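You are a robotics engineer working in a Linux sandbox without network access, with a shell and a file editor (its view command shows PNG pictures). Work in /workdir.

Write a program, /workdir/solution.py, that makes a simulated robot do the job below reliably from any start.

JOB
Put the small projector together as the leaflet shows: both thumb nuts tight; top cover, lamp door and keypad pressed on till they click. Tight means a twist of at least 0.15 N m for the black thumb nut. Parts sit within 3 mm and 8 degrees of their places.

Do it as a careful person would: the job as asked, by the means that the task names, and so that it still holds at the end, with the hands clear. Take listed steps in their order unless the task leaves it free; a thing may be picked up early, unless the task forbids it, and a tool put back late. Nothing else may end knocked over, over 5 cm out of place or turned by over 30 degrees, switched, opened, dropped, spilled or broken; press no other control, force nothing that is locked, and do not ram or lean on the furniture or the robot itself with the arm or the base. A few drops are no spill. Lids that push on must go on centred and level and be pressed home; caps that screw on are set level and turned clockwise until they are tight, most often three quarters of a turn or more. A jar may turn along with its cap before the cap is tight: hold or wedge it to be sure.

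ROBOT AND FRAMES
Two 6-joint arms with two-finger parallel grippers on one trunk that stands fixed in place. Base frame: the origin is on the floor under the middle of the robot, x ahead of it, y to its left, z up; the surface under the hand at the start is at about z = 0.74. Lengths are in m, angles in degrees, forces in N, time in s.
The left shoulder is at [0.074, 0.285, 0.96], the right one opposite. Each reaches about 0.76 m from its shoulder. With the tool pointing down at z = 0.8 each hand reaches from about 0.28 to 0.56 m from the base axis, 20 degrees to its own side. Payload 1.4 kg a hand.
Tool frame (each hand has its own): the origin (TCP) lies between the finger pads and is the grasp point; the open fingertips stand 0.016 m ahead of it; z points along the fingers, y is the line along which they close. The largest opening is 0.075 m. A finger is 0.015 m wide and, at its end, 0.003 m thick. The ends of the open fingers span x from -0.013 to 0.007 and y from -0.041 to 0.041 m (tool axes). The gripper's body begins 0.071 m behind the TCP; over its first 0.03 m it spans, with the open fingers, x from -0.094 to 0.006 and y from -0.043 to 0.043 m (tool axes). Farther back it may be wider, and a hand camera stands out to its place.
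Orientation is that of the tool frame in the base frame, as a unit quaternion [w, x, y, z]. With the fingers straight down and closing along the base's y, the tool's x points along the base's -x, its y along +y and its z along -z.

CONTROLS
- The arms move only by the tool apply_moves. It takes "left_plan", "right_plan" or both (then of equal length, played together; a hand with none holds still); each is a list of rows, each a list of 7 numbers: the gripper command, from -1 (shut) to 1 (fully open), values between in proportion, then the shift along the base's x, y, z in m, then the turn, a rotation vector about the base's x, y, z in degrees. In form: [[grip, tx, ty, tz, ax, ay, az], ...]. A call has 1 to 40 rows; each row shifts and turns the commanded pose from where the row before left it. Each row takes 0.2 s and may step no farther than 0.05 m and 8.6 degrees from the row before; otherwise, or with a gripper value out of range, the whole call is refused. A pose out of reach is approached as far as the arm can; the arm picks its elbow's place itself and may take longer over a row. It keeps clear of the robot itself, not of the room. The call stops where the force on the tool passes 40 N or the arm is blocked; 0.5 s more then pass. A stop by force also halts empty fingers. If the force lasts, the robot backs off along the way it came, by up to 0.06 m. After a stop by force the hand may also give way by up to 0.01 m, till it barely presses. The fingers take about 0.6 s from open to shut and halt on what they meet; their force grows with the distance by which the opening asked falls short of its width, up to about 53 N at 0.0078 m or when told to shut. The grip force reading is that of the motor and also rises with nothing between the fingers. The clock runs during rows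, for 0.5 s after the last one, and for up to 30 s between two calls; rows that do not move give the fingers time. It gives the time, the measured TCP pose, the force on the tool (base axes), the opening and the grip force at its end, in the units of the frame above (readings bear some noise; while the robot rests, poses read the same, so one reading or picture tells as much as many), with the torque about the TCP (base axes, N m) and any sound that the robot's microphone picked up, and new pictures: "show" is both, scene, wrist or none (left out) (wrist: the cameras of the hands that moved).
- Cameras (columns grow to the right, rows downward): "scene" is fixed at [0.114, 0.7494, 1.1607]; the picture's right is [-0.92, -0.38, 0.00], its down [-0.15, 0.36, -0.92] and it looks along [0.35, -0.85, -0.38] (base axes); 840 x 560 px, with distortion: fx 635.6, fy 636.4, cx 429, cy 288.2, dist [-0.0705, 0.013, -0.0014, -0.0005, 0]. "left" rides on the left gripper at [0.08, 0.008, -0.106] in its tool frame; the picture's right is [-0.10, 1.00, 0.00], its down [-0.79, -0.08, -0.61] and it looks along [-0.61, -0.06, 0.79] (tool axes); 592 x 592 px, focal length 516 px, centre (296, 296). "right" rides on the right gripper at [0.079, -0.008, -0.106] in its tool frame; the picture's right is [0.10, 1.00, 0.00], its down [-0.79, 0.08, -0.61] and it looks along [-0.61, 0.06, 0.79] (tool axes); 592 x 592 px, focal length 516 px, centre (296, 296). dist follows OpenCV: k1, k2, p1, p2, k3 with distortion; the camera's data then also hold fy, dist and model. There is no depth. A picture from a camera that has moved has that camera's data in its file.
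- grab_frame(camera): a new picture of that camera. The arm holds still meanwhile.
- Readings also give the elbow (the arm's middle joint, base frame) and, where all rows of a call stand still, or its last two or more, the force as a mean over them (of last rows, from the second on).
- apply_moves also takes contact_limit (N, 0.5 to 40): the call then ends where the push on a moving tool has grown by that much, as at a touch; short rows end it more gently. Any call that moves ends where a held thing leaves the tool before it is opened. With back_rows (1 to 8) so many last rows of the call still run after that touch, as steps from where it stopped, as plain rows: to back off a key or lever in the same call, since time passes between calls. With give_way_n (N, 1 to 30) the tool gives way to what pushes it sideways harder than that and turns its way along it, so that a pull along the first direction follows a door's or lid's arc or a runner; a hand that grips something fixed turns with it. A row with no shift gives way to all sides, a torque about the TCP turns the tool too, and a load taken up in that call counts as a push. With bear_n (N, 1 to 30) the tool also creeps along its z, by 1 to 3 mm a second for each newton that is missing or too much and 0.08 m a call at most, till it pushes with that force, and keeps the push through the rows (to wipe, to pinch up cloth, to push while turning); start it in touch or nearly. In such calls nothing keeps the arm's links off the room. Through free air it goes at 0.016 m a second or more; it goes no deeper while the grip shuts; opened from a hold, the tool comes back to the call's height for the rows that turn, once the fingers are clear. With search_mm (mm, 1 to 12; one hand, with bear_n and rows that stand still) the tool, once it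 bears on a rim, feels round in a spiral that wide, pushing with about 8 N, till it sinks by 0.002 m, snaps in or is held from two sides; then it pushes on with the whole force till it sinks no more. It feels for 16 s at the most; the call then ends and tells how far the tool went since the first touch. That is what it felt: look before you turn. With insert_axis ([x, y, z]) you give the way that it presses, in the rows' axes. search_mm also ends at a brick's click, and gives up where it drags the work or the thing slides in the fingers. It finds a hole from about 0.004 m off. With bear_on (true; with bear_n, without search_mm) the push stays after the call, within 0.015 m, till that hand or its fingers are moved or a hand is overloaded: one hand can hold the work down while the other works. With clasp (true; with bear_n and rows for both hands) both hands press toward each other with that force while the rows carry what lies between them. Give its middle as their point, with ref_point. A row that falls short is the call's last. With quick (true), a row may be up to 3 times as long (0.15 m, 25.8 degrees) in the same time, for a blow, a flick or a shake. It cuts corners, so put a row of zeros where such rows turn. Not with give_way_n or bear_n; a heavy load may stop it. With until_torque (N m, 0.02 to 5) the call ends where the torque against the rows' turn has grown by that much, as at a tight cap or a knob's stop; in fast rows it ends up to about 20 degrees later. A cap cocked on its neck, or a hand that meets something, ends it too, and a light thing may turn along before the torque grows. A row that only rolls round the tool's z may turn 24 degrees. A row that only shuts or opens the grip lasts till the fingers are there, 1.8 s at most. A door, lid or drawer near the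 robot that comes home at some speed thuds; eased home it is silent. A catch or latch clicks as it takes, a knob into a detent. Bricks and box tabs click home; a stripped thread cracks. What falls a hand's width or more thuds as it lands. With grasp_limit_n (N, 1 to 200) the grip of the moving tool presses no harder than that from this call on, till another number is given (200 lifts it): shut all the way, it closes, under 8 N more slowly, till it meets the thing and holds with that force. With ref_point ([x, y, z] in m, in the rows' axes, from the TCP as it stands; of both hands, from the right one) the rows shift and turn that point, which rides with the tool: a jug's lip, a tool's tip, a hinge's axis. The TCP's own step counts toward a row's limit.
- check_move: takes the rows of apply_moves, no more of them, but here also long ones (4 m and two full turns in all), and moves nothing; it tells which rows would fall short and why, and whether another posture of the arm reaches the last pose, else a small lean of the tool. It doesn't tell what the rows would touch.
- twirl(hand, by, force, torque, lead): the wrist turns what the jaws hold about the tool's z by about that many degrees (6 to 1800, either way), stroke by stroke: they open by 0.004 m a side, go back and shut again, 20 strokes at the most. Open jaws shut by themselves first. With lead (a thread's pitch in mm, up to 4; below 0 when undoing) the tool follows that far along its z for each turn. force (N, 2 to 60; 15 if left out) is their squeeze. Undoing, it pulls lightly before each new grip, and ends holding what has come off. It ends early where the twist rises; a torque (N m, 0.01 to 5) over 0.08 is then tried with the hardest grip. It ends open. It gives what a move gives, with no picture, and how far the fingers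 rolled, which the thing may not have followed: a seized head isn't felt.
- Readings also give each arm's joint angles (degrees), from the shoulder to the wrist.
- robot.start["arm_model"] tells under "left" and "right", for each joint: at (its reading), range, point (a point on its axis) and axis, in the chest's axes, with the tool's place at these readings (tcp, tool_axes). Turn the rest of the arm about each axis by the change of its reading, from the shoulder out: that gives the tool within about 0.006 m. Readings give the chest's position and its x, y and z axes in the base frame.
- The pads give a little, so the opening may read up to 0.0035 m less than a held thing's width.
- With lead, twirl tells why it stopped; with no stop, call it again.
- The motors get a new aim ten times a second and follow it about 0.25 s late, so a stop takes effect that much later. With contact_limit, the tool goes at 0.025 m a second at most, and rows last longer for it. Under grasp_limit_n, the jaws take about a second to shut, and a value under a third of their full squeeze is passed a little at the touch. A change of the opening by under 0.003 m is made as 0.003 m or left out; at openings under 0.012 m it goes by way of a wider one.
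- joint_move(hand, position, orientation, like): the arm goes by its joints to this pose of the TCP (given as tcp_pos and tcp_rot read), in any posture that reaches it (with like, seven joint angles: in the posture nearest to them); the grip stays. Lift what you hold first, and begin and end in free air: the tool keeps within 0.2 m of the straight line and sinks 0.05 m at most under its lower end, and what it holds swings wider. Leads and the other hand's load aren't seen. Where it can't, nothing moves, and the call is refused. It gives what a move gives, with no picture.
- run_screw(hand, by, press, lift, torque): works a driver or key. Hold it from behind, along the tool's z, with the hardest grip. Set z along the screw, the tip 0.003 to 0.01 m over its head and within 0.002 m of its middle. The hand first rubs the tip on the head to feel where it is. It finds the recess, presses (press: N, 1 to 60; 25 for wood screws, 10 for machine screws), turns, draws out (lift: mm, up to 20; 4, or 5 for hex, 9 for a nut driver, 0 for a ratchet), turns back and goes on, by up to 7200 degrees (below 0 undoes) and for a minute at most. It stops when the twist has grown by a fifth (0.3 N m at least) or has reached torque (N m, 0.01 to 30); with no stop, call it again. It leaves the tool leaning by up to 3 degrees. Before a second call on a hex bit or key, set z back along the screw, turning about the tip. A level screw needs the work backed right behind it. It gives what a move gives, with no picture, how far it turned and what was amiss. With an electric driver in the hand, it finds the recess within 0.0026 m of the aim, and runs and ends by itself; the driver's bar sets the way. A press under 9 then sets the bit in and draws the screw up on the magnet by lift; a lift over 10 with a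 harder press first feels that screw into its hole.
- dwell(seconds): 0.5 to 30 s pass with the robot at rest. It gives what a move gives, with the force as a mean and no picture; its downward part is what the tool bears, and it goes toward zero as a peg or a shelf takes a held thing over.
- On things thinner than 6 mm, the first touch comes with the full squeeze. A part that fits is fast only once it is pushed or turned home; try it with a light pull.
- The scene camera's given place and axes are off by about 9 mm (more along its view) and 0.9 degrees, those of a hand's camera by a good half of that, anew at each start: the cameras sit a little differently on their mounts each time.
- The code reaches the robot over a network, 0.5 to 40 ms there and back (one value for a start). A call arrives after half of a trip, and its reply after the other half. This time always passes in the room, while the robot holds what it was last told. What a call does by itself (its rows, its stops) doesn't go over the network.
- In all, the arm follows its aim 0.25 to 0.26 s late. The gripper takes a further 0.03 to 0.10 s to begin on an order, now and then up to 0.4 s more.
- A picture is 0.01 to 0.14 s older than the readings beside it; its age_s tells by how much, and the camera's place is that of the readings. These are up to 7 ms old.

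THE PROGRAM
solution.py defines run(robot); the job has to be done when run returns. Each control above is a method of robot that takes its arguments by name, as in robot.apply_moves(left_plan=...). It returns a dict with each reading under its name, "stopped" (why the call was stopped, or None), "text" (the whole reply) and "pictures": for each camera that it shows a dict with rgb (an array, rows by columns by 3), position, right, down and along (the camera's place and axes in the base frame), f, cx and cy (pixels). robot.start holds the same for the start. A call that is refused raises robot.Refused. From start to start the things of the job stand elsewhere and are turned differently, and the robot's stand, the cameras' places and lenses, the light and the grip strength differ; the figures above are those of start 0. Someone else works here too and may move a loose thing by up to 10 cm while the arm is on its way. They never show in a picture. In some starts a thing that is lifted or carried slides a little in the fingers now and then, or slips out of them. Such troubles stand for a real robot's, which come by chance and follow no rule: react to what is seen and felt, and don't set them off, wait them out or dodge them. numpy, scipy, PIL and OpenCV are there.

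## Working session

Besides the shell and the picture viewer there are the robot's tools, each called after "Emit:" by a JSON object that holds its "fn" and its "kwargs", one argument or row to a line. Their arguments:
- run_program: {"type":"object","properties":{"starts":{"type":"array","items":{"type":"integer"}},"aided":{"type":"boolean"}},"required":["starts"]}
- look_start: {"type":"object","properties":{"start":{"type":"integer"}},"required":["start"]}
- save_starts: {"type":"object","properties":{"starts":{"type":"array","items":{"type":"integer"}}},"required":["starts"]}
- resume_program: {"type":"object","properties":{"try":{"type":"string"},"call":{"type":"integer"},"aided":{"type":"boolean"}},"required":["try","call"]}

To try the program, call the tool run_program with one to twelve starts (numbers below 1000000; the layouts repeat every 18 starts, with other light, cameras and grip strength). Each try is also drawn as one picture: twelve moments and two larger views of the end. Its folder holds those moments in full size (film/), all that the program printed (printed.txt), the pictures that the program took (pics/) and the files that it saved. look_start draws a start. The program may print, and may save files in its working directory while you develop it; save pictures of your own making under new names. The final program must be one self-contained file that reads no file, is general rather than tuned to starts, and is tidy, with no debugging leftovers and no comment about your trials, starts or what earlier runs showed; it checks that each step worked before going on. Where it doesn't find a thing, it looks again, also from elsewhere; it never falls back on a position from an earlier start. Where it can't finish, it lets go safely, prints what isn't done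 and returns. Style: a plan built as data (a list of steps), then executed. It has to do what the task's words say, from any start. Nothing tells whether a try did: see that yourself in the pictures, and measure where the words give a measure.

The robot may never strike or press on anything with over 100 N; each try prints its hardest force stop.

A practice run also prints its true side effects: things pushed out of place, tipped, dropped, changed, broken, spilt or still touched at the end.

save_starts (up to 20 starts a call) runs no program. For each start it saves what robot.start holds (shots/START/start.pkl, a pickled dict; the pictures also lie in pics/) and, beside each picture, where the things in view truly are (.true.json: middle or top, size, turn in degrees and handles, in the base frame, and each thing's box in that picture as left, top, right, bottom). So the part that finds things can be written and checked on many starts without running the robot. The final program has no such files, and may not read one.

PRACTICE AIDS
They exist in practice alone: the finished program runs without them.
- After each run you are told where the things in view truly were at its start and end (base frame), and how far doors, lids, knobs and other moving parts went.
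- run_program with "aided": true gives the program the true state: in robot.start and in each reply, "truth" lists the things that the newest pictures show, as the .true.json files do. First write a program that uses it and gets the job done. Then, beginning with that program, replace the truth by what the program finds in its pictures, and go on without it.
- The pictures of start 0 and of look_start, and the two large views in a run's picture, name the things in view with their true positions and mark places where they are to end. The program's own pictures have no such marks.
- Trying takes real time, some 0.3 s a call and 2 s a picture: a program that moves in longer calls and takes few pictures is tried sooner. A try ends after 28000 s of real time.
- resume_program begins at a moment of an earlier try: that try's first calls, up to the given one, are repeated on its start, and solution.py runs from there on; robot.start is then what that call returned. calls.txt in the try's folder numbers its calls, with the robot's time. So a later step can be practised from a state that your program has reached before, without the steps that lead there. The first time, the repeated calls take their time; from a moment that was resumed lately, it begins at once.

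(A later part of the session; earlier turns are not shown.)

```bash
cd /workdir && cat src/j_job.py src/k_run.py
```

```text
# ---------------------------------------------------------------- the job

SQUEEZE = {"case": 50, "cover": 50, "keypad": 45, "door": 45}
ON_BENCH = np.array([1, 1, 0.2, 0.2, 0.2, 1])
TAKEN = np.array([1.2, 0.5, 1.2, 0.6, 0.8, 0.6])
LET_GO = np.array([1.2, 1.2, 2, 2, 2, 1.5])
IDLE, STIFF, TIGHT, PITCH = 0.08, 0.1, 0.18, 0.0008
OFFSETS = [rz(137.5 * k)[:, 0] * 0.00055 * max(0, k - 1) ** 0.5 for k in range(22)]
CLICKING = ("cover", "keypad", "door")
SEATED = np.array([0.3, 0.3, 0.3, 0.3, 0.3, 0.6])


class Job(Scout):
    """What the robot can do with the things on its bench."""

    def __init__(self, robot):
        super().__init__(robot)
        self.shunned, self.case_goal = [], None

    # ---- handling

    def pick(self, arm, thing, grip, start):
        """Takes a thing, whose pose the grip sees as start, and lifts it."""
        self.use(arm)
        self.world.put_turned(thing, min(copies(thing.sort, thing.T), key=lambda T: gap_between(T, start)[1]))
        way = grip.approach
        goal = lambda: thing.T @ way.G
        arm.grip = FULL_OPENING
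        arm.travel(arm.above(goal(), FULL_OPENING, 0.016))
        self.world.loosen(thing, ON_BENCH * (1, 1, 0, 0, 0, 1))
        if not self.see(arm, thing):
            self.shunned.append(goal())
            raise Lost(thing)
        spare = way.clearance(arm.relief(thing), thing.T)
        if not spare or not np.isfinite(strain(arm, goal())):
            raise Trouble(f"no room to grip the {thing.kind.title}")
        arm.grip = way.opening(max(TIGHT_ROOM, (TIGHT_ROOM + spare / 1000) / 2))
        reach = carry(thing.T, thing.shape.corners)[:, 2].max() - carry(goal(), FINGERTIP)[2]
        arm.settle(raised(goal(), min(reach, 0.016) + 0.008), 1.0, 4)
        arm.descend(goal())
        arm.set_grip(0.0, grasp_limit_n=SQUEEZE.get(thing.sort, 30))
        width, leeway = arm.opening + 0.0008, min(0.004, grip.width * 0.6)
        if not grip.width - leeway < width < way.width + leeway:
            self.shunned.append(goal())
            raise Lost(thing)
        hold = grip if way is grip else Grip(blend(grip.G, way.G, np.clip((width - grip.width) / (way.width - grip.width), 0, 1)), width)
        moved = inv(arm.T) @ goal()
        between = pose((moved[0, 3], 0, moved[2, 3]), ry(turn_of(moved)[1]))
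        self.world.put(thing, arm.T @ between @ inv(hold.G), TAKEN * (1 if way is grip else (3, 3, 3, 8, 2, 8)), arm.eye)
        arm.held, arm.hold, thing.fitted = thing, hold, False
        arm.go(arm.above(arm.T, spare=0.012 + 0.016 * (thing.sort in LARGE)), pace=0.4)

    def check_hold(self, arm):
        if arm.opening < 0.0012:
            raise Lost(arm.held)

    def holding(self, thing):
        return next((arm for arm in self.arms.values() if arm.held is thing), None)

    def let_go(self, arm, T, spreads, host=None):
        """Opens as far as there is room, rises, and looks at the thing, which is taken to be at T."""
        thing, grip = arm.held, Grip(inv(arm.held.local), arm.opening + 0.0005)
        spare = grip.clearance(arm.relief(), T)
        arm.set_grip(grip.opening(TIGHT_ROOM + max(0, spare - 2) / 2000))
        self.world.put(thing, T, spreads, host)
        arm.held = None
        self.withdraw(arm)
        return self.see(arm, thing)

    def withdraw(self, arm):
        """Straight up out of the work, and only then wide open."""
        arm.go(arm.above(arm.T, FULL_OPENING, 0.012), pace=0.4)
        arm.set_grip(FULL_OPENING)

    def set_down(self, arm, T):
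        thing = arm.held
        goal = lambda height: raised(T, height) @ inv(thing.local)
        arm.travel(arm.above(goal(0), spare=0.02))
        self.check_hold(arm)
        self.see(arm)
        arm.settle(goal(0.012), 3.0, 3)
        arm.descend(goal(-0.0005), 0.1)
        if arm.miss(goal(0))[2] < -6:
            self.bench.block(self.bench.covered([(thing.shape, T)]))
            raise Trouble(f"the {thing.kind.title} does not come down to the bench")
        thing.hops += 1
        if not self.let_go(arm, at_rest(thing.sort, thing.T), ON_BENCH * (2, 2, 1, 1, 1, 2)):
            raise Lost(thing)

    def put_away(self, arm):
        """Sets what an arm holds on a free spot nearby."""
        thing = arm.held
        self.use(arm)
        room = self.bench.room(scene_of(self.world.known(thing)))
        spots, margins = spots_for(thing.sort, room, self.bench, stance_of(thing.sort, thing.T))
        costs = bench_cost(arm, spots @ inv(thing.local)) + 5 * np.linalg.norm(spots[..., :3, 3] - arm.T[:3, 3], axis=-1)
        costs += np.where(margins > 0.008, 0.05 / np.maximum(margins, 0.008), np.inf)
        grip, relief = Grip(inv(thing.local), arm.opening), arm.relief()
        index, _ = cheapest(costs, lambda *index: SQUEEZE_COST[grip.clearance(relief, raised(spots[index], 0.006))], 3000)
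        if index is None:
            raise Trouble(f"there is no room for the {thing.kind.title}")
        self.set_down(arm, spots[index])

    def rake(self, thing):
        """Draws a thing that no grip reaches to a better place, with the shut fingertips hooked over it."""
        arm, G, shift = best_rake(self, thing)
        self.use(arm)
        arm.grip = FULL_OPENING
        arm.travel(arm.above(thing.T @ G, FULL_OPENING))
        if not self.see(arm, thing):
            raise Lost(thing)
        T, arm.grip = thing.T @ G, 0.0
        arm.settle(raised(T, 0.01), 2.0, 2)
        self.world.loosen(thing, ON_BENCH * (3, 3, 0, 0, 0, 8))
        arm.move([arm.aim_for(shifted(T, shift * share), push) for share, push in ((0, 0), (0, 4), (1, 4), (1, 0))], pace=0.08)
        thing.local = shifted(thing.T, (arm.T - T)[:3, 3] * (1, 1, 0))
        self.withdraw(arm)
        if not self.see(arm, thing):
            raise Lost(thing)

    def lower(self, arm, at):
        """Lets the held part down till it bears lightly on whatever is under it."""
        seat = SEATS[arm.held.name]
        arm.move([arm.aim_for(at(seat.entry - 0.002)), arm.aim_for(at(max(seat.depth, seat.entry - 0.005)), 3)], pace=0.08)

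    def lift_off(self, arm, at, look=True):
        arm.go(raised(arm.T, 0.006 + max(0.0, (at(SEATS[arm.held.name].entry) - arm.T)[2, 3])), pace=0.1)
        self.check_hold(arm)
        if look:
            self.see(arm)

    def feel_rim(self, arm, goal, S):
        """Sets the held part on the rim beside its place; returns the height that the arm reads there."""
        thing, seat = arm.held, SEATS[arm.held.name]
        beside = lambda height: goal(height) @ flat(0, 0.0045, 0)
        arm.settle(beside(seat.entry + 0.005), 1.0, 2)
        self.lower(arm, beside)
        level = arm.read[2, 3]
        self.world.touches(thing, self.world[seat.host], raised(S, seat.entry - 0.0007), 4.5)
        self.lift_off(arm, goal)
        return level

    def feel_in(self, arm, goal, rim):
        """Lowers the held part onto the rim that guides it, which is felt or only seen; tells whether it went past."""
        self.lower(arm, goal)
        sunk = (goal(SEATS[arm.held.name].entry) - arm.T)[2, 3] > 0.0032 if rim is None else rim - arm.read[2, 3] > 0.0016
        return sunk and length((goal(0) - arm.T)[:2, 3]) < 0.0045

    def seek(self, arm, goal, S):
        """Tries spot after spot round its place till the held part sinks in; returns the way down there."""
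        thing, world = arm.held, self.world
        seat, host = SEATS[thing.name], world[SEATS[thing.name].host]
        rim = self.feel_rim(arm, goal, S) if seat.shallow else None
        arm.heard = ""
        for k, offset in enumerate(OFFSETS):
            aside = lambda height: shifted(goal(height), offset)
            arm.settle(aside(seat.entry + 0.003), *((0.6, 2) if k else (0.4, 5)))
            if self.feel_in(arm, aside, rim) or thing.sort == "cover":
                return aside
            if k % 6 == 0:
                world.flex(arm.eye)
                world.loosen(world["case"], ON_BENCH * (1, 1, 0, 0, 0, 0.5))
                self.see(arm, thing, host)
                world.touches(thing, host, raised(S, seat.entry), 2.5)
            self.lift_off(arm, goal, k % 3 == 0)
        raise Trouble(f"the {thing.kind.title} does not go in")

    def peek(self, arm, T):
        """A pose beside T from which the camera sees as much as it can of the case past what is held."""
        view, case = copy.copy(self.view), self.world["case"]

        def seen(P):
            view.camera, view.fingers = P @ inv(arm.eye.fingers), [(view.mask, P)]
            return Outline(view, case.shape, case.T, [(arm.held.shape, P @ arm.held.local)]).trust.sum()

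        beside = [arm.above(shifted(T, rz(angle)[:, 0] * far)) for angle in range(0, 360, 30) for far in (0.03, 0.06)]
        return max([T] + [P for P in beside if strain(arm, P) < 4], key=seen)

    def line_up(self, arm, S):
        """Brings the held part over its place; returns the tool's pose as a function of the part's height."""
        thing = arm.held
        seat = SEATS[thing.name]
        host, case = self.world[seat.host], self.world["case"]
        goal = lambda height: raised(host.T @ S, height) @ inv(thing.local)
        over = arm.above(goal(seat.entry), spare=0.014)
        arm.travel(self.peek(arm, over) if thing.sort == "cover" else over)
        self.check_hold(arm)
        self.world.loosen(case, ON_BENCH * (0.5, 0.5, 0, 0, 0, 0.3))
        if not self.see(arm, host):
            raise Lost(case)
        if thing.sort == "cover":
            arm.go(over, pace=0.4)
        arm.settle(goal(seat.entry + 0.006), 0.9, 3)
        self.see(arm)
        return goal

    def insert(self, arm, S):
        """Puts the held part into its place, which is S on its host, and lets go."""
        thing, world = arm.held, self.world
        seat = SEATS[thing.name]
        host, goal = world[seat.host], self.line_up(arm, S)
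        aside = self.seek(arm, goal, S)
        if not seat.shallow and thing.sort != "cover":
            arm.move([arm.aim_for(aside(seat.depth), 3)], pace=0.1)
        if thing.sort == "nut":
            G = inv(thing.local)
            at = lambda angle: raised(host.T @ S @ flat(0, 0, 0, -angle), seat.depth) @ G
            S = S @ flat(0, 0, 0, -self.stroke(arm, at, swing_of(arm, at(0))[1], [IDLE])[0])
            goal = lambda height: raised(host.T @ S, height) @ G
        arm.go(goal(max(seat.depth, (arm.T - goal(0))[2, 3])))
        world.loosen(world["case"], ON_BENCH * (1, 1, 0, 0, 0, 0.5))
        if not self.let_go(arm, host.T @ raised(S, seat.depth * seat.shallow), LET_GO * (1 + (thing.sort == "cover")), host):
            raise Lost(thing)
        thing.fast = thing.sort in CLICKING and arm.clicked
        self.check_seat(thing)

    def stroke(self, arm, at, span, idle, stiff=0):
        """Turns a nut clockwise till it gets stiff, bearing down so that the case stays put.

        One that has been stiff is gripped harder and felt in short steps, as the fingers may ride over its knurl.
        Tells how far it went and by how much the twist was above the idle ones, to which it adds."""
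        arm.set_grip(0.0, grasp_limit_n=min(46, 26 + 4 * max(1, stiff)))
        effort = 0.0
        for first, last in itertools.pairwise(np.linspace(0, min(span, 50), 5) if stiff else np.linspace(0, span, int(span / 75) + 2)):
            if abs(arm.opening - 0.0215) > 0.003:
                raise Trouble("the fingers lost the thumb nut")
            stopped = arm.play([arm.aim_for(at(angle), 6) for angle in np.linspace(first, last, int((last - first) / 13) + 2)[1:]], pace=2)
            effort = max(effort, (STIFF + TIGHT) / 2 if stopped else arm.torque - np.median(idle))
            if stopped or effort > (TIGHT if stiff else STIFF):
                break
            idle += [arm.torque] * (not stiff)
        return wrap(yaw_of(at(0) @ inv(arm.T)) - 120) + 120, effort

    def check_seat(self, thing):
        """Notes and tells whether a part is seen in its place; one that is yet to be pressed home need only be near it."""
        world, seat = self.world, SEATS[thing.name]
        host, middle = world[seat.host], flat(*thing.kind.middle)
        local, leeway = inv(host.T) @ thing.T, 2 if thing.sort == "cover" else 1.5 if thing.sort in CLICKING else 1
        S = min(copies(thing.sort, seat.S), key=lambda S: gap_between(local, S)[1])
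        rest = raised(S, np.clip((local - S)[2, 3], 0, seat.depth * seat.shallow))
        off = twist(local @ middle, rest @ middle)
        thing.fitted = thing.fast or (length(off[:2]) < 2 * leeway and -5 < off[2] < 0.5 + 2 * leeway ** 2 and length(off[3:5]) < 3 + leeway
                                      and (abs(off[5]) < 4 or thing.kind.symmetry == ROUND))
        if thing.fitted and thing.sort not in CLICKING:
            world.put(thing, host.T @ rest, SEATED, host)
            world["case"].facing = 2.0
            world["case"].shape = Shape(case_solids(min(12, sum(t.fitted for t in world.known()))))
        elif thing.fitted and thing.parent is None:
            world.put(thing, thing.T, LET_GO, host)
        return thing.fitted

    def recover(self, lost=None):
        """After trouble: rises with what is held, or lets go of what is not, so that the work can go on."""
        arm = self.working
        if arm is not None and arm.held is not None and (arm.opening < 0.0012 or arm.grip > 0):
            lost, arm.held = arm.held, None
        if lost is not None:
            lost.forget()
        if arm is None:
            return
        if arm.held is not None:
            arm.draw_back()
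            return
        if arm.grip == 0:
            arm.set_grip(max(0.0125, arm.opening + 2 * TIGHT_ROOM))
        self.withdraw(arm)

    # ---- the steps of the plan

    def hop(self, thing, goals, final, reserved=()):
        """Takes a thing up and sets it on a free spot, or holds it for a goal; returns the arm and that goal."""
        for arm in self.arms.values():
            if arm.held not in (None, thing):
                self.put_away(arm)
        self.find(thing)
        arm = self.holding(thing)
        if arm is None:
            route = Route(self, thing, goals(), final, reserved)
            arm, grip, start, cost = route.first_grip(self.shunned)
            if arm is None or cost > 22 and thing.parent is None and thing.sort not in LARGE and thing.hops < 2:
                thing.hops += 0.5
                self.rake(thing)
                return None, None
            T = route.destination(arm, grip)[0]
            if thing.sort in LARGE and T is not None and T[2, 3] < BENCH + 0.001:
                self.check_spot(thing, T)
            self.pick(arm, thing, grip, start)
        self.use(arm)
        self.check_hold(arm)
        self.see(arm)
        distance, angle = gap_between(arm.hold.G, inv(thing.local))
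        grip = arm.hold if distance < 0.003 + 0.004 * (thing.sort in LARGE) and angle < 5 else Grip(inv(thing.local), arm.hold.width)
        T, is_goal, _ = Route(self, thing, goals(), final, reserved).destination(arm, grip)
        if T is None:
            self.put_away(arm)
        elif not is_goal:
            self.set_down(arm, T)
        return arm, T if is_goal else None

    def place_case(self):
        """One move toward a place of the case where the hands can work in it; tells whether it is there."""
        case = self.world["case"]
        self.find(case)
        if self.case_goal is None:
            self.case_goal = best_case_place(self)
        T = self.case_goal
        stays = np.all(np.less(gap_between(T, case.T), (0.005, 3)))
        for thing in self.world.known(case):
            if thing.name in SEATS and thing.sort != "cover" and (
                    self.holding(thing) or not stays and in_the_way(thing, T, 0.015) or hemmed_in(self, thing, T)):
                self.hop(thing, lambda: copies(thing.sort, T @ SEATS[thing.name].in_case),
                         lambda arm, tools: seat_cost(arm, thing.sort, tools), seated_scene(T, thing.name))
                return False
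        if stays and not self.holding(case):
            return True
        self.case_goal = None
        arm, goal = self.hop(case, lambda: T[None], bench_cost)
        if goal is None:
            self.case_goal = T
        else:
            self.set_down(arm, goal)
        return False

    def fit(self, name):
        """One move of a part toward its place; tells whether it is there."""
        thing, seat = self.world[name], SEATS[name]
        host = self.world[seat.host]
        self.find(self.world["case"])
        self.find(thing)
        if thing.parent is None and self.check_seat(thing):
            return True
        arm, goal = self.hop(thing, lambda: copies(thing.sort, host.T @ seat.S),
                             lambda arm, tools: seat_cost(arm, thing.sort, tools))
        if goal is not None:
            self.insert(arm, min(copies(thing.sort, seat.S), key=lambda S: gap_between(host.T @ S, goal)[1]))
        return thing.fitted

    def press(self, name):
        """Presses a part home with the shut fingertips; tells whether it has clicked."""
        thing, seat = self.world[name], SEATS[name]
        if not (thing.fitted and thing.known or self.fit(name)):
            return False
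        grips = [upright_grip((0, 0, thing.shape.high[2] * 1000), yaw, tilt, 0, 0) for yaw in YAWS for tilt in (0, 10, 20, 30)]
        _, arm, G = min(((strain(arm, thing.T @ grip.G) + (tilt_of(grip.G) / 15) ** 2 + 0.5 * (arm is not self.working), arm, grip.G)
                         for arm in self.arms.values() for grip in grips), key=lambda option: option[0])
        self.use(arm)
        arm.travel(arm.above(thing.T @ G, spare=0.03))
        if not self.see(arm, thing):
            raise Lost(thing if self.see(arm, thing.parent) else self.world["case"])
        arm.grip = 0.0
        arm.settle(raised(thing.T @ G, 0.008), 1.5, 2)
        arm.heard = "snap" * thing.fast
        arm.push(thing.T @ G)
        self.withdraw(arm)
        thing.fitted = thing.fast = arm.clicked
        self.world.loosen(self.world["case"], ON_BENCH * (1.5, 1.5, 0, 0, 0, 1))
        if thing.fast:
            self.world.put(thing, thing.parent.T @ seat.S, SEATED, thing.parent)
        else:
            self.world.loosen(thing, LET_GO)
        self.see(arm, thing)
        return thing.fast

    def tighten(self, name):
        """Runs a thumb nut down its stud, stroke by stroke, and tightens it; tells whether it is tight."""
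        nut, case, seat = self.world[name], self.world["case"], SEATS[name]
        if not (nut.fitted and case.known or self.fit(name)):
            return False
        G, options = upright_grip(GRIPS["nut"][0][:3], 0, 0, 0, 0).G, []
        for arm in self.arms.values():
            for S in copies("nut", seat.S)[::2]:
                first, last = swing_of(arm, case.T @ S @ G)
                options.append((last - first + 40 * (arm is self.working), arm, S @ flat(0, 0, 0, -first), last - first))
        _, arm, S, span = max(options, key=lambda option: option[0])
        if span < 30:
            raise Trouble("no hand can turn at the stud")
        at = lambda angle: raised(case.T @ S @ flat(0, 0, 0, -angle), (nut.local - S)[2, 3]) @ G
        self.use(arm)
        arm.grip, idle, stiff = 0.04, [IDLE], 0
        arm.travel(arm.above(at(0)))
        if not self.see(arm, nut):
            raise Lost(nut if self.see(arm, case) else case)
        for _ in range(int(3400 / span) + 10):
            self.world.loosen(case, ON_BENCH * (1.5, 1.5, 0, 0, 0, 1))
            if not self.see(arm, case):
                raise Lost(case)
            arm.settle(at(0), 1.8, 3)
            angle, effort = self.stroke(arm, at, span, idle, stiff)
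            stiff = stiff + 1 if effort > STIFF else 0
            nut.fast = stiff > 1 and effort > TIGHT
            nut.local[2, 3] = max(seat.S[2, 3], nut.local[2, 3] - PITCH * angle / 360 - nut.fast)
            arm.move([arm.aim_for(at(angle)), 0.04])
            if nut.fast:
                self.withdraw(arm)
                return True
            arm.move([arm.aim_for(raised(at(back), 0.003)) for back in np.linspace(angle, 0, int(angle / 22) + 2)], pace=3)
        raise Trouble("the thumb nut does not get tight")

    def stand_clear(self):
        """Sets down whatever is still held and takes both hands away from the work."""
        for arm in self.arms.values():
            if arm.held is not None:
                self.put_away(arm)
        if self.working is not None:
            self.park(self.working)
        return True


# ---------------------------------------------------------------- the plan

Step = collections.namedtuple("Step", "words action parts")
ATTEMPTS = 20

PLAN = [
    Step("find all the parts", Job.survey, ()),
    Step("set the bottom case where the hands can work in it", Job.place_case, ()),
    Step("fit the colour wheel", Job.fit, ("wheel",)),
    Step("fit the optical unit", Job.fit, ("optics",)),
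    Step("fit the exhaust fan", Job.fit, ("fan",)),
    Step("fit the lamp", Job.fit, ("lamp",)),
    Step("fit the blower", Job.fit, ("blower",)),
    Step("fit the ballast card", Job.fit, ("ballast",)),
    Step("fit the mains board", Job.fit, ("mains",)),
    Step("fit the filter", Job.fit, ("filter",)),
    Step("fit the loudspeaker", Job.fit, ("speaker",)),
    Step("put on the first spacer", Job.fit, ("spacer 1",)),
    Step("put on the second spacer", Job.fit, ("spacer 2",)),
    Step("put on the video board", Job.fit, ("video",)),
    Step("put on the first thumb nut", Job.fit, ("nut 1",)),
    Step("tighten the first thumb nut", Job.tighten, ("nut 1",)),
    Step("put on the second thumb nut", Job.fit, ("nut 2",)),
    Step("tighten the second thumb nut", Job.tighten, ("nut 2",)),
    Step("put on the top cover", Job.fit, ("cover",)),
    Step("press the top cover home", Job.press, ("cover",)),
    Step("put in the keypad", Job.fit, ("keypad",)),
    Step("press the keypad home", Job.press, ("keypad",)),
    Step("put on the lamp door", Job.fit, ("door",)),
    Step("press the lamp door home", Job.press, ("door",)),
]
LAST_STEP = Step("take the hands clear", Job.stand_clear, ())


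def carry_out(job, step):
    """Works at a step till it is seen to be done; returns why it is not, if so."""
    job.shunned, why, trouble = [], "it did not come right", None
    for _ in range(ATTEMPTS):
        try:
            if trouble is not None:
                job.recover(getattr(trouble, "thing", None))
            trouble = None
            if step.action(job, *step.parts):
                return None
        except (Trouble, job.robot.Refused) as error:
            why, trouble = str(error), error
        except Impossible as error:
            return str(error)
    return why


def run(robot):
    job = Job(robot)
    for index, step in enumerate(PLAN):
        why = carry_out(job, step)
        if why:
            print(f"Could not {step.words}: {why}. Neither this nor the {len(PLAN) - index - 1} steps after it are done.")
            break
    else:
        print("The projector is put together.")
    why = carry_out(job, LAST_STEP)
    if why:
        print(f"Could not {LAST_STEP.words}: {why}.")
```

```bash
cd /workdir && cat src/i_scout.py dev/trace.py
```

```text
# ---------------------------------------------------------------- looking

NUDGED = np.array([5, 5, 0, 0, 0, 6])
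IN_HAND = np.array([0.6, 0.3, 0.6, 0.4, 0.8, 0.4])
SLID = np.array([5, 0.5, 5, 2, 9, 2])
TUMBLED = np.array([12, 12, 12, 20, 20, 15])


def overlap(*pair):
    """Whether two things would take up the same room."""
    small, large = sorted(pair, key=lambda thing: length(thing.kind.size))
    points = carry(inv(large.T) @ small.T, small.kind.middle + (box_points(small.shape, 0.01) - small.kind.middle) * 0.7)
    inside = np.all((points > large.shape.low - (0, 0, 0.02)) & (points < large.shape.high), 1)
    return inside.any() and (large.sort != "holder" or small.sort in LARGE)


def first_guess(kind):
    """Spreads of the pose of a thing that has just been found; a small one may stand on the holder."""
    return (40, 40, 0.2, 0.2, 0.2, 12) if kind in LARGE else (40, 40, 5, 3.5, 3.5, 12)


class Scout:
    """The robot at its bench: what it knows of it, and how it finds out more."""

    def __init__(self, robot):
        start = robot.start
        self.world = Map({hand: inv(tool_pose(start, hand)) @ camera_pose(start["pictures"][hand]) for hand in SIDES})
        self.arms = {hand: Arm(robot, hand, self.world) for hand in SIDES}
        self.bench = Bench(scene_view(start["pictures"]["scene"]))
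        self.robot, self.working, self.lookouts = robot, None, {}

    def park(self, arm):
        arm.travel(pose((0.3, 0.55 * arm.side, 0.96), tool_turn(40 * arm.side)), 0.93)

    def use(self, arm):
        """Gives the room over the bench to one arm."""
        if self.working not in (None, arm):
            self.park(self.working)
        self.working = arm

    def in_sight(self, arm):
        return sorted(self.world.in_sight(self.view), key=lambda thing: (thing is not arm.held, -length(thing.kind.size)))

    def see(self, arm, *wanted):
        """Takes a picture and learns from all that it shows; tells whether the wanted things are in it.

        Where something is amiss it looks a second time, and then forgets the things that have gone."""
        world = self.world
        for _ in range(2):
            self.view, seen, gone = view, _, _ = arm.look(), set(), []
            for thing in self.in_sight(arm):
                if thing is arm.held:
                    world.loosen(thing, IN_HAND)
                fit = world.observe(view, thing)
                if not fit.good and (thing in wanted or thing is arm.held or world.has_gone(view, thing, fit)):
                    fit = world.observe(view, thing, SLID if thing is arm.held else NUDGED)
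                if fit.good:
                    seen.add(thing)
                elif world.has_gone(view, thing, fit):
                    gone.append(thing)
            if seen.issuperset(wanted) and not gone:
                break
            arm.rest()
        for thing in gone:
            thing.forget()
        return seen.issuperset(wanted)

    def confirm(self, arm, confirmed):
        """Adds to a set the things that the last picture shows just where they are taken to be."""
        world, view = self.world, self.view
        for thing in self.in_sight(arm):
            if thing not in confirmed and thing.known and world.is_sharp(view, thing):
                fit = world.match(view, thing)
                if fit.count >= 30 and fit.surprise < 35 and fit.share >= (0.72 if thing.merit else 0.5):
                    world.learn(view, thing, fit)
                    confirmed.add(thing)
                elif world.has_gone(view, thing, fit):
                    thing.forget()

    def try_out(self, model, T, others):
        """Fits a supposed thing to the last picture; returns it with its merit, which is zero for a poor fit."""
        thing = self.world.trial(model, self.world.resting(model.sort, T), first_guess(model.sort))
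        fit = self.world.match(self.view, thing, T, others=scene_of(others))
        if fit.count >= 40 and fit.share > 0.68 and fit.surprise < 25:
            agreed, without, shown = resemblance(self.view, thing.shape, fit.T, scene_of(others))
            free = stands_free(self.view, thing.shape, fit.T, scene_of(t for t in others if t.sort != "holder"))
            merit = fit.share * agreed * fit.count ** 0.2 * min(1.0, free / 0.75)
            merit *= 1.4 if any(gap_between(fit.T, slot)[0] < 0.004 for slot in self.slots_for(model.sort)) else 1.0
            thing.merit = merit * (merit > 1.05 and agreed > without + 0.1 and shown > (0.35 if thing.sort in LARGE else 0.6))
        thing.local = fit.T
        return thing

    def slots_for(self, kind):
        """The poses at which the holder, whichever way round it stands, would have a part of this kind."""
        holder = self.world["holder"]
        if kind not in SLOTS or holder not in self.world.in_sight(self.view):
            return []
        return [holder.T @ flat(0, way * SLOTS[kind] / 1000, FLOOR / 1000) for way in BOTH]

    def candidates(self, finder, model):
        """Poses at which the last picture may show a thing."""
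        count = len(stances(model.sort)) if model.sort in SLIM or model.last is not None else 1
        return [T for stance in range(count) for _, T in finder.sightings(model.sort, model.looks, stance)] + self.slots_for(model.sort)

    def rummage(self, thing):
        """Searches the last picture for a part that has come to rest in or on other things, and enters it into the map."""
        world, view, seat = self.world, self.view, SEATS[thing.name]
        scene, poses = scene_of(world.in_sight(view)), []
        if world[seat.host] in world.in_sight(view):
            poses += [raised(world[seat.host].T @ seat.S, height) for height in (0, seat.depth, seat.entry)]
        if thing.searches > 1 and thing.sort not in LARGE:
            finder, relief = Finder(view, view.hidden, view.cover(scene, 20), as_expected(view, scene), BENCH + 0.025), Relief(scene)
            poses += [P for T in self.candidates(finder, thing) for P in perches(view, thing.sort, T, relief)]

        def fitted(T):
            fit = world.match(view, world.trial(thing, T, TUMBLED), T, others=scene)
            agreed, without, shown = resemblance(view, thing.shape, fit.T, scene) if fit.count >= 40 else (0, 0, 0)
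            return fit.share * agreed * fit.count ** 0.2 * (fit.share > 0.4 and agreed > without + 0.1 and shown > 0.35), fit.T

        found = [(0.0, None)] + [fitted(T) for T in poses]
        for keep in (6, 3):
            found += [fitted(T) for merit, T in sorted(found, key=lambda item: -item[0])[:keep] if merit]
        merit, T = max(found, key=lambda item: item[0])
        if merit > 1.0:
            world.put(thing, T, TUMBLED)
            world.learn(view, thing, world.match(view, thing, T))
            thing.merit, thing.grounded = merit, True

    def adopt(self, found, confirmed):
        """Enters a find into the map, as a known thing or in place of weaker claims; returns a set of what it is."""
        world, view = self.world, self.view
        twins = [t for t in world.loose() if t.sort == found.sort]
        turns = (found.T, found.T @ HALF_TURN) if found.sort in TWO_FACED else copies(found.sort, found.T)
        for thing in (t for t in twins if t.known and t not in confirmed):
            fit = world.match(view, thing, min(turns, key=lambda T: gap_between(T, thing.T)[1]))
            if fit.surprise < 35 and fit.share > 0.6:
                break
        else:
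            rivals = [t for t in world.loose() if t.known and overlap(found, t)]
            thing = min(twins, key=lambda t: (t not in rivals, t.merit), default=None)
            if thing is None or any(t.merit * (1.5 if t in confirmed else 1) >= found.merit for t in rivals + [thing]):
                return set()
            for other in rivals + [thing]:
                other.forget()
            world.put(thing, world.resting(found.sort, found.T), first_guess(found.sort))
            thing.grounded = found.sort in LARGE
            fit = world.match(view, thing, found.T)
        world.learn(view, thing, fit)
        thing.merit = max(thing.merit, found.merit)
        return {thing}

    def scan(self, arm):
        """Takes a picture and enters into the map whatever it shows; returns the things that it is taken to show."""
        world, confirmed = self.world, set()
        self.view = view = arm.look()
        self.confirm(arm, confirmed)
        settled = {t for t in world.known(*confirmed)
                   if t.parent is not None or t.sightings > 1 and t.merit > 1.5 and world.is_sharp(view, t)}
        models = {t.sort: t for t in world.loose() if t not in settled and not (t in confirmed and t.merit > 1.5)}
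        sure = confirmed | settled.intersection(world.in_sight(view))
        hidden = view.hidden | view.cover(scene_of(t for t in sure if t.sort != "holder"), 2)
        pixels = np.indices(view.size[::-1])[::-1].reshape(2, -1).T
        on_bench = self.bench.possible[self.bench.cells(view.on_level(pixels, BENCH + 0.02))] > 0
        finder = Finder(view, hidden, on_bench.reshape(hidden.shape), view.bare)
        for large in (True, False):
            before = view.camera
            found = [self.try_out(model, T, sure) for model in models.values()
                     if (model.sort in LARGE) == large for T in self.candidates(finder, model)]
            for thing in sorted((thing for thing in found if thing.merit), key=lambda thing: -thing.merit):
                thing = self.try_out(thing, view.camera @ inv(before) @ thing.T, sure)
                if thing.merit:
                    sure = {t for t in sure | self.adopt(thing, sure | settled) if t.known}
        confirmed |= sure - settled
        self.confirm(arm, confirmed)
        for thing in self.missing():
            if not thing.known and thing.last is not None and thing.name in SEATS:
                self.rummage(thing)
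        return [thing for thing in confirmed | sure if thing.known]

    def missing(self):
        return [thing for thing in self.world.loose() if not thing.certain]

    def search(self, interest, done):
        """Looks wherever there is most of interest, till the gain that is left says it is done; returns the views."""
        bench, views = self.bench, []
        interest = (interest * bench.possible)[bench.COARSE].ravel()
        costs = {arm: spots.costs.copy() for arm, spots in self.lookouts.items() if arm.held is None or arm.held.sort not in LARGE}
        for _ in range(32):
            puzzling = [thing for thing in self.missing() if thing.known]
            options = [(*self.lookouts[arm].best(arm.T, interest, puzzling, costs[arm]), arm) for arm in costs]
            index, gain, arm = max(options, key=lambda option: option[1] * (1.0 if option[2] is self.working else 0.45))
            if done(gain):
                break
            self.use(arm)
            arm.travel(self.lookouts[arm].poses[index], 0.92)
            costs[arm][index] += 10
            shown = scene_of(thing for thing in self.scan(arm) if thing.certain and thing.sort != "holder")
            odd = bench.as_shown(self.view, self.view.hidden | (self.view.bare > 0.5) | self.view.cover(shown, 10))[0]
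            odd = cv2.dilate(cv2.morphologyEx(odd, cv2.MORPH_OPEN, disc(1)), disc(5))[bench.COARSE].ravel()
            interest = interest * (1 - np.where(odd, 0.6, 0.95) * self.lookouts[arm].shown_from(arm.T))
            views.append(self.view.without_colours())
        self.ground_all()
        return views

    def ground_all(self):
        for thing in self.world.known():
            if not thing.grounded and self.world["holder"].known:
                self.world.ground(thing)
                thing.grounded = True

    def chart(self, views):
        """Notes where these views show the bare bench, and where the leaflet stands."""
        scene = scene_of(self.world.known())
        for view in views:
            view.camera = view.eye.camera(view.read)
            self.bench.note(view, scene)
        self.bench.votes += self.bench.covered(scene)
        self.world.put(self.world["leaflet"], self.bench.leaflet_pose(scene), np.zeros(6))

    def survey(self):
        """Gets to know the hands, the bench and all that is on it."""
        for arm in self.arms.values():
            self.park(arm)
        for arm in self.arms.values():
            self.lookouts[arm] = Lookouts(arm, arm.find_fingers(), self.bench.places)
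        self.chart(self.search(self.bench.promise, lambda gain: gain < 12 and not self.missing()))
        return True

    def find(self, wanted):
        """Looks for a thing and for any other that has gone: first about where they were, and then all over the bench."""
        for _ in range(8):
            due = [thing for thing in self.missing() if thing.searches < (3 if thing is wanted and not thing.known else 1)]
            if not due:
                break
            thing = min(due, key=lambda thing: thing is wanted)
            thing.searches += 1
            if thing.sort == "case":
                thing.looks = Shape(self.world.whole(thing))
            near = np.zeros(self.bench.SIZE) if thing.last is None else np.sum((self.bench.points - thing.last[:2]) ** 2, -1)
            self.search(np.exp(-near / 0.09 ** 2) + 0.02, lambda gain: thing.certain)
        if not wanted.known:
            raise Impossible(f"the {wanted.kind.title} is nowhere to be seen")

    def check_spot(self, thing, T):
        """Looks to make sure that the bench is bare where a thing is to stand."""
        spot = self.bench.covered([(thing.shape, T)])
        if not self.bench.is_free(spot, self.search(spot, lambda gain: gain < 2), scene_of(self.world.known())):
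            raise Trouble(f"something is in the way of the {thing.kind.title}")

# ======== development instrumentation
import pickle,time,traceback,os,io,zlib,sys
np.set_printoptions(precision=1,suppress=True,linewidth=200)
DEV=dict(log=[],t=0.0,truth={},verbose=False,t0=time.time(),out=None,brief=[],n=0,step=0)
def say(*a):
    if DEV['out'] is None: DEV['out']=open('trace.txt','w')
    print(f"{DEV['t']:6.1f}",*a,file=DEV['out'],flush=True)
def extra(o): return {k:v for k,v in o.items() if not k.startswith('stopped in') and not any(k.startswith(p) for p in('left_','right_','chest','truth','pictures','text','time_s')) and 'allow a turn' not in k and 'so far' not in k and v}
class Proxy:
    def __init__(s,r): s._r=r; s.start=r.start; s.Refused=r.Refused
    def __getattr__(s,n):
        f=getattr(s._r,n)
        def call(**k):
            o=f(**k); DEV['t']=o.get('time_s',DEV['t']); DEV['n']+=1
            if n=='grab_frame': DEV['truth']=o.get('truth')
            elif extra(o): say('      !',n,{a:b for a,b in k.items() if 'plan' not in a},extra(o))
            return o
        return call
def wrap_(cls,name,before=None,after=None):
    f=getattr(cls,name)
    def g(self,*a,**k):
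        c=before(self,*a,**k) if before else None
        r=f(self,*a,**k)
        if after: after(self,r,c,*a,**k)
        return r
    setattr(cls,name,g)
_obs=Map.observe
def observe_(self,view,thing,slack=None):
    T=thing.T; f=_obs(self,view,thing,slack); d=twist(f.T,T)
    if f.count>=25 and (DEV['verbose'] or not thing.fitted or thing.sort in('nut','cover')): view.__dict__.setdefault('notes',[]).append(f"{thing.name}{'' if slack is None else '~'} {f.share:.2f}/{f.count}"+(f" s{f.surprise:.0f}" if f.surprise>8 else '')+(f" d{length(d[:3]):.1f},{length(d[3:]):.1f}")+('' if f.good else ' REJ'))
    return f
Map.observe=observe_
def snap(job,arm,view):
    DEV['log'].append(dict(t=DEV['t'],hand=arm.hand,jpg=cv2.imencode('.jpg',np.clip(view.raw,0,255).astype(np.uint8),[1,94])[1],f=view.f,centre=view.centre,cam=view.camera,tool=arm.T,read=view.read,opening=arm.opening,things={t.name:t.T for t in job.world.known()},truth=DEV['truth'],held=arm.held and arm.held.name,parts=sum(t.fitted for t in job.world.known())))
def after_see(job,r,c,arm,*w):
    snap(job,arm,job.view); say(f"    see#{len(DEV['log'])-1}",' | '.join(getattr(job.view,'notes',[])))
wrap_(Scout,'see',after=after_see)
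def after_scan(job,r,c,arm):
    snap(job,arm,job.view); say(f"    scan#{len(DEV['log'])-1}",arm.hand,' '.join(f'{t.name}:{t.merit:.1f}' for t in r),'| missing',len(job.missing()))
wrap_(Scout,'scan',after=after_scan)
def note(x): DEV['brief'].append(x)
wrap_(Scout,'find',before=lambda j,t:j.missing() and (say('  FIND',t.name,[m.name for m in j.missing()]),note('F')))
wrap_(Scout,'chart',after=lambda j,r,c,v:(say('  CHART',[t.name for t in j.missing()],{t.name:(*(t.T[:3,3]*1000).round().astype(int).tolist(),round(yaw_of(t.T)),round(lean_of(t.T))) for t in j.world.known()}),note(f'{len(v)}v')))
wrap_(Arm,'settle',before=lambda a,*x,**k:DEV['t'],after=lambda a,r,c,T,*x,**k:say('    settled',a.miss(T),'%.0fs'%(DEV['t']-c)))
wrap_(Arm,'descend',after=lambda a,r,c,T,*x,**k:say('    descended',a.miss(T)))
wrap_(Arm,'push',after=lambda a,r,c,T:say('    pushed',a.clicked,twist(a.T,T)))
wrap_(Arm,'set_grip',after=lambda a,r,c,o,**k:o==0 and say('    closed %.1f'%(a.opening*1000),a.reply[a.hand+'_grasp_force']))
wrap_(Job,'pick',before=lambda j,a,t,g,s:say('  PICK',t.name,a.hand,'at',s[:2,3]*1000,'tilt %.0f w %.0f'%(tilt_of(s@g.G),g.width*1000),'' if g.approach is g else 'SKEW %.0f'%(g.approach.width*1000)))
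wrap_(Job,'set_down',before=lambda j,a,T:(say('  SET',a.held.name,T[:2,3]*1000,round(yaw_of(T)),'lean %.0f'%lean_of(T)),note('h')))
wrap_(Job,'insert',before=lambda j,a,S:say('  INSERT',a.held.name,a.hand,'tilt %.0f'%tilt_of(S@inv(a.held.local))))
wrap_(Job,'feel_in',after=lambda j,r,c,a,goal,*e:(say('    felt',r,twist(a.T,goal(0)),a.reply[a.hand+'_contact_force'],'z %.1f'%(a.read[2,3]*1000)),r or note('x')))
def before_seated(j,t):
    L=inv(j.world[SEATS[t.name].host].T)@t.T; S=min(copies(t.sort,SEATS[t.name].S),key=lambda S:gap_between(L,S)[1]); return twist(L,S),t.parent
def after_seated(j,r,c,t):
    if r or c[1] is not None: say('    seated' if r else '    NOT SEATED',c[0]); r or note('N')
wrap_(Job,'check_seat',before=before_seated,after=after_seated)
wrap_(Scout,'rummage',after=lambda j,r,c,t:t.known and (say('    RUMMAGED',t.name,'%.2f'%t.merit,t.T[:3,3]*1000,'lean %.0f'%lean_of(t.T)),note('U')))
def after_play(a,r,c,path,*x,**k): DEV.setdefault('moves',[]).append(dict(t=DEV['t'],side=a.side,before=c,aim=a.aim,read=a.read,F=a.reply[a.hand+'_contact_force'],M=a.reply[a.hand+'_wrist_torque'],why=r,held=a.held and a.held.name,opening=a.opening))
wrap_(Arm,'play',before=lambda a,*x,**k:(a.aim,a.read),after=after_play)
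wrap_(Map,'touches',before=lambda w,t,h,S,x:say('    touches',twist(t.T,h.T@S)))
wrap_(Thing,'forget',before=lambda t:t.known and DEV['step'] and (say('  FORGET',t.name),note('g')))
wrap_(Job,'feel_rim',after=lambda j,r,c,*a:say('    rim %.1f'%(r*1000)))
wrap_(Bench,'block',before=lambda b,c:(say('  BLOCK',c.sum()),note('B')))
wrap_(Job,'rake',before=lambda j,t:(say('  RAKE',t.name,t.T[:3,3]*1000,yaw_of(t.T)),note('R')),after=lambda j,r,c,t:say('  raked',t.T[:3,3]*1000,yaw_of(t.T)))
wrap_(Job,'stroke',after=lambda j,r,c,a,at,*x:say('    stroke',round(r[0]),'%.2f'%r[1],x[2:],[round(v*100) for v in x[1][-3:]],twist(a.T,at(r[0])),a.force,a.torque,'%.1f'%(a.opening*1000)))
def before_recover(j,*a):
    say('  RECOVER',a and a[0] and a[0].name); note('T')
wrap_(Job,'recover',before=before_recover)
_ti=Trouble.__init__
def ti_(s,*a): _ti(s,*a); say('  TROUBLE',*a)
Trouble.__init__=ti_
SHARED={**{id(k):('kind',n) for n,k in KINDS.items()},**{id(k.shape):('shape',n) for n,k in KINDS.items()}}
class Pk(pickle.Pickler):
    def persistent_id(s,o):
        if isinstance(o,Proxy): return ('robot',0)
        if isinstance(o,type) and globals().get(o.__name__) is o and o is not Rotation: return ('cls',o.__name__)
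        return SHARED.get(id(o))
def dump(job,i):
    j=copy.copy(job); j.view=None; j.lookouts={a:l.view for a,l in job.lookouts.items()}; j.bench=copy.copy(job.bench); j.bench.points=j.bench.ground=None
    c=job.world['case']; sh,c.shape=c.shape,None; b=io.BytesIO(); Pk(b).dump(j); c.shape=sh
    pickle.dump(dict(step=i,t=DEV['t'],job=zlib.compress(b.getvalue())),open(f'state{i}.pkl','wb'))
def restore(robot,blob):
    d=pickle.loads(blob)
    class Up(pickle.Unpickler):
        def persistent_load(s,p): return robot if p[0]=='robot' else globals()[p[1]] if p[0]=='cls' else KINDS[p[1]] if p[0]=='kind' else KINDS[p[1]].shape
    j=Up(io.BytesIO(zlib.decompress(d['job']))).load(); b=j.bench; DEV['t']=d['t']
    b.points=b.CORNER+np.moveaxis(np.indices(b.SIZE),0,-1)*b.CELL; b.ground=np.dstack([b.points,np.full(b.SIZE,BENCH)]).reshape(-1,3)
    j.lookouts={a:Lookouts(a,v,b.places) for a,v in j.lookouts.items()}
    j.world['case'].shape=Shape(case_solids(min(12,sum(t.fitted for t in j.world.known()))))
    return j,d['step']
def save_logs():
    pickle.dump(DEV['log'],open('log.pkl','wb')); pickle.dump(DEV.get('moves'),open('moves.pkl','wb'))
_carry=carry_out
def carry_out(job,step):
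    i=PLAN.index(step) if step in PLAN else 99
    if i>DEV.get('stop',99) and i<99: return 'stopped for the test'
    say('STEP',i,step.words,'call',DEV['n']); DEV['step']=i; note(f' {i}:')
    if 0<i<99: dump(job,i)
    return _carry(job,step)
_run=run
def run(robot):
    global Job
    robot=Proxy(robot)
    try:
        if 'BLOB' in globals():
            job,first=restore(robot,BLOB)
            if 'patch' in globals(): patch(job)
            for step in PLAN[first:]:
                why=carry_out(job,step)
                if why: print('FAILED',step.words,why); break
            carry_out(job,LAST_STEP)
        else: _run(robot)
    except Exception: traceback.print_exc(file=sys.stdout); say(traceback.format_exc())
    finally:
        save_logs(); import re; print(re.sub(r' \d+:(?= |$)','',''.join(DEV['brief'])),'| step',DEV['step'],'real %.0f cpu %.0f'%(time.time()-DEV['t0'],time.process_time()))
```

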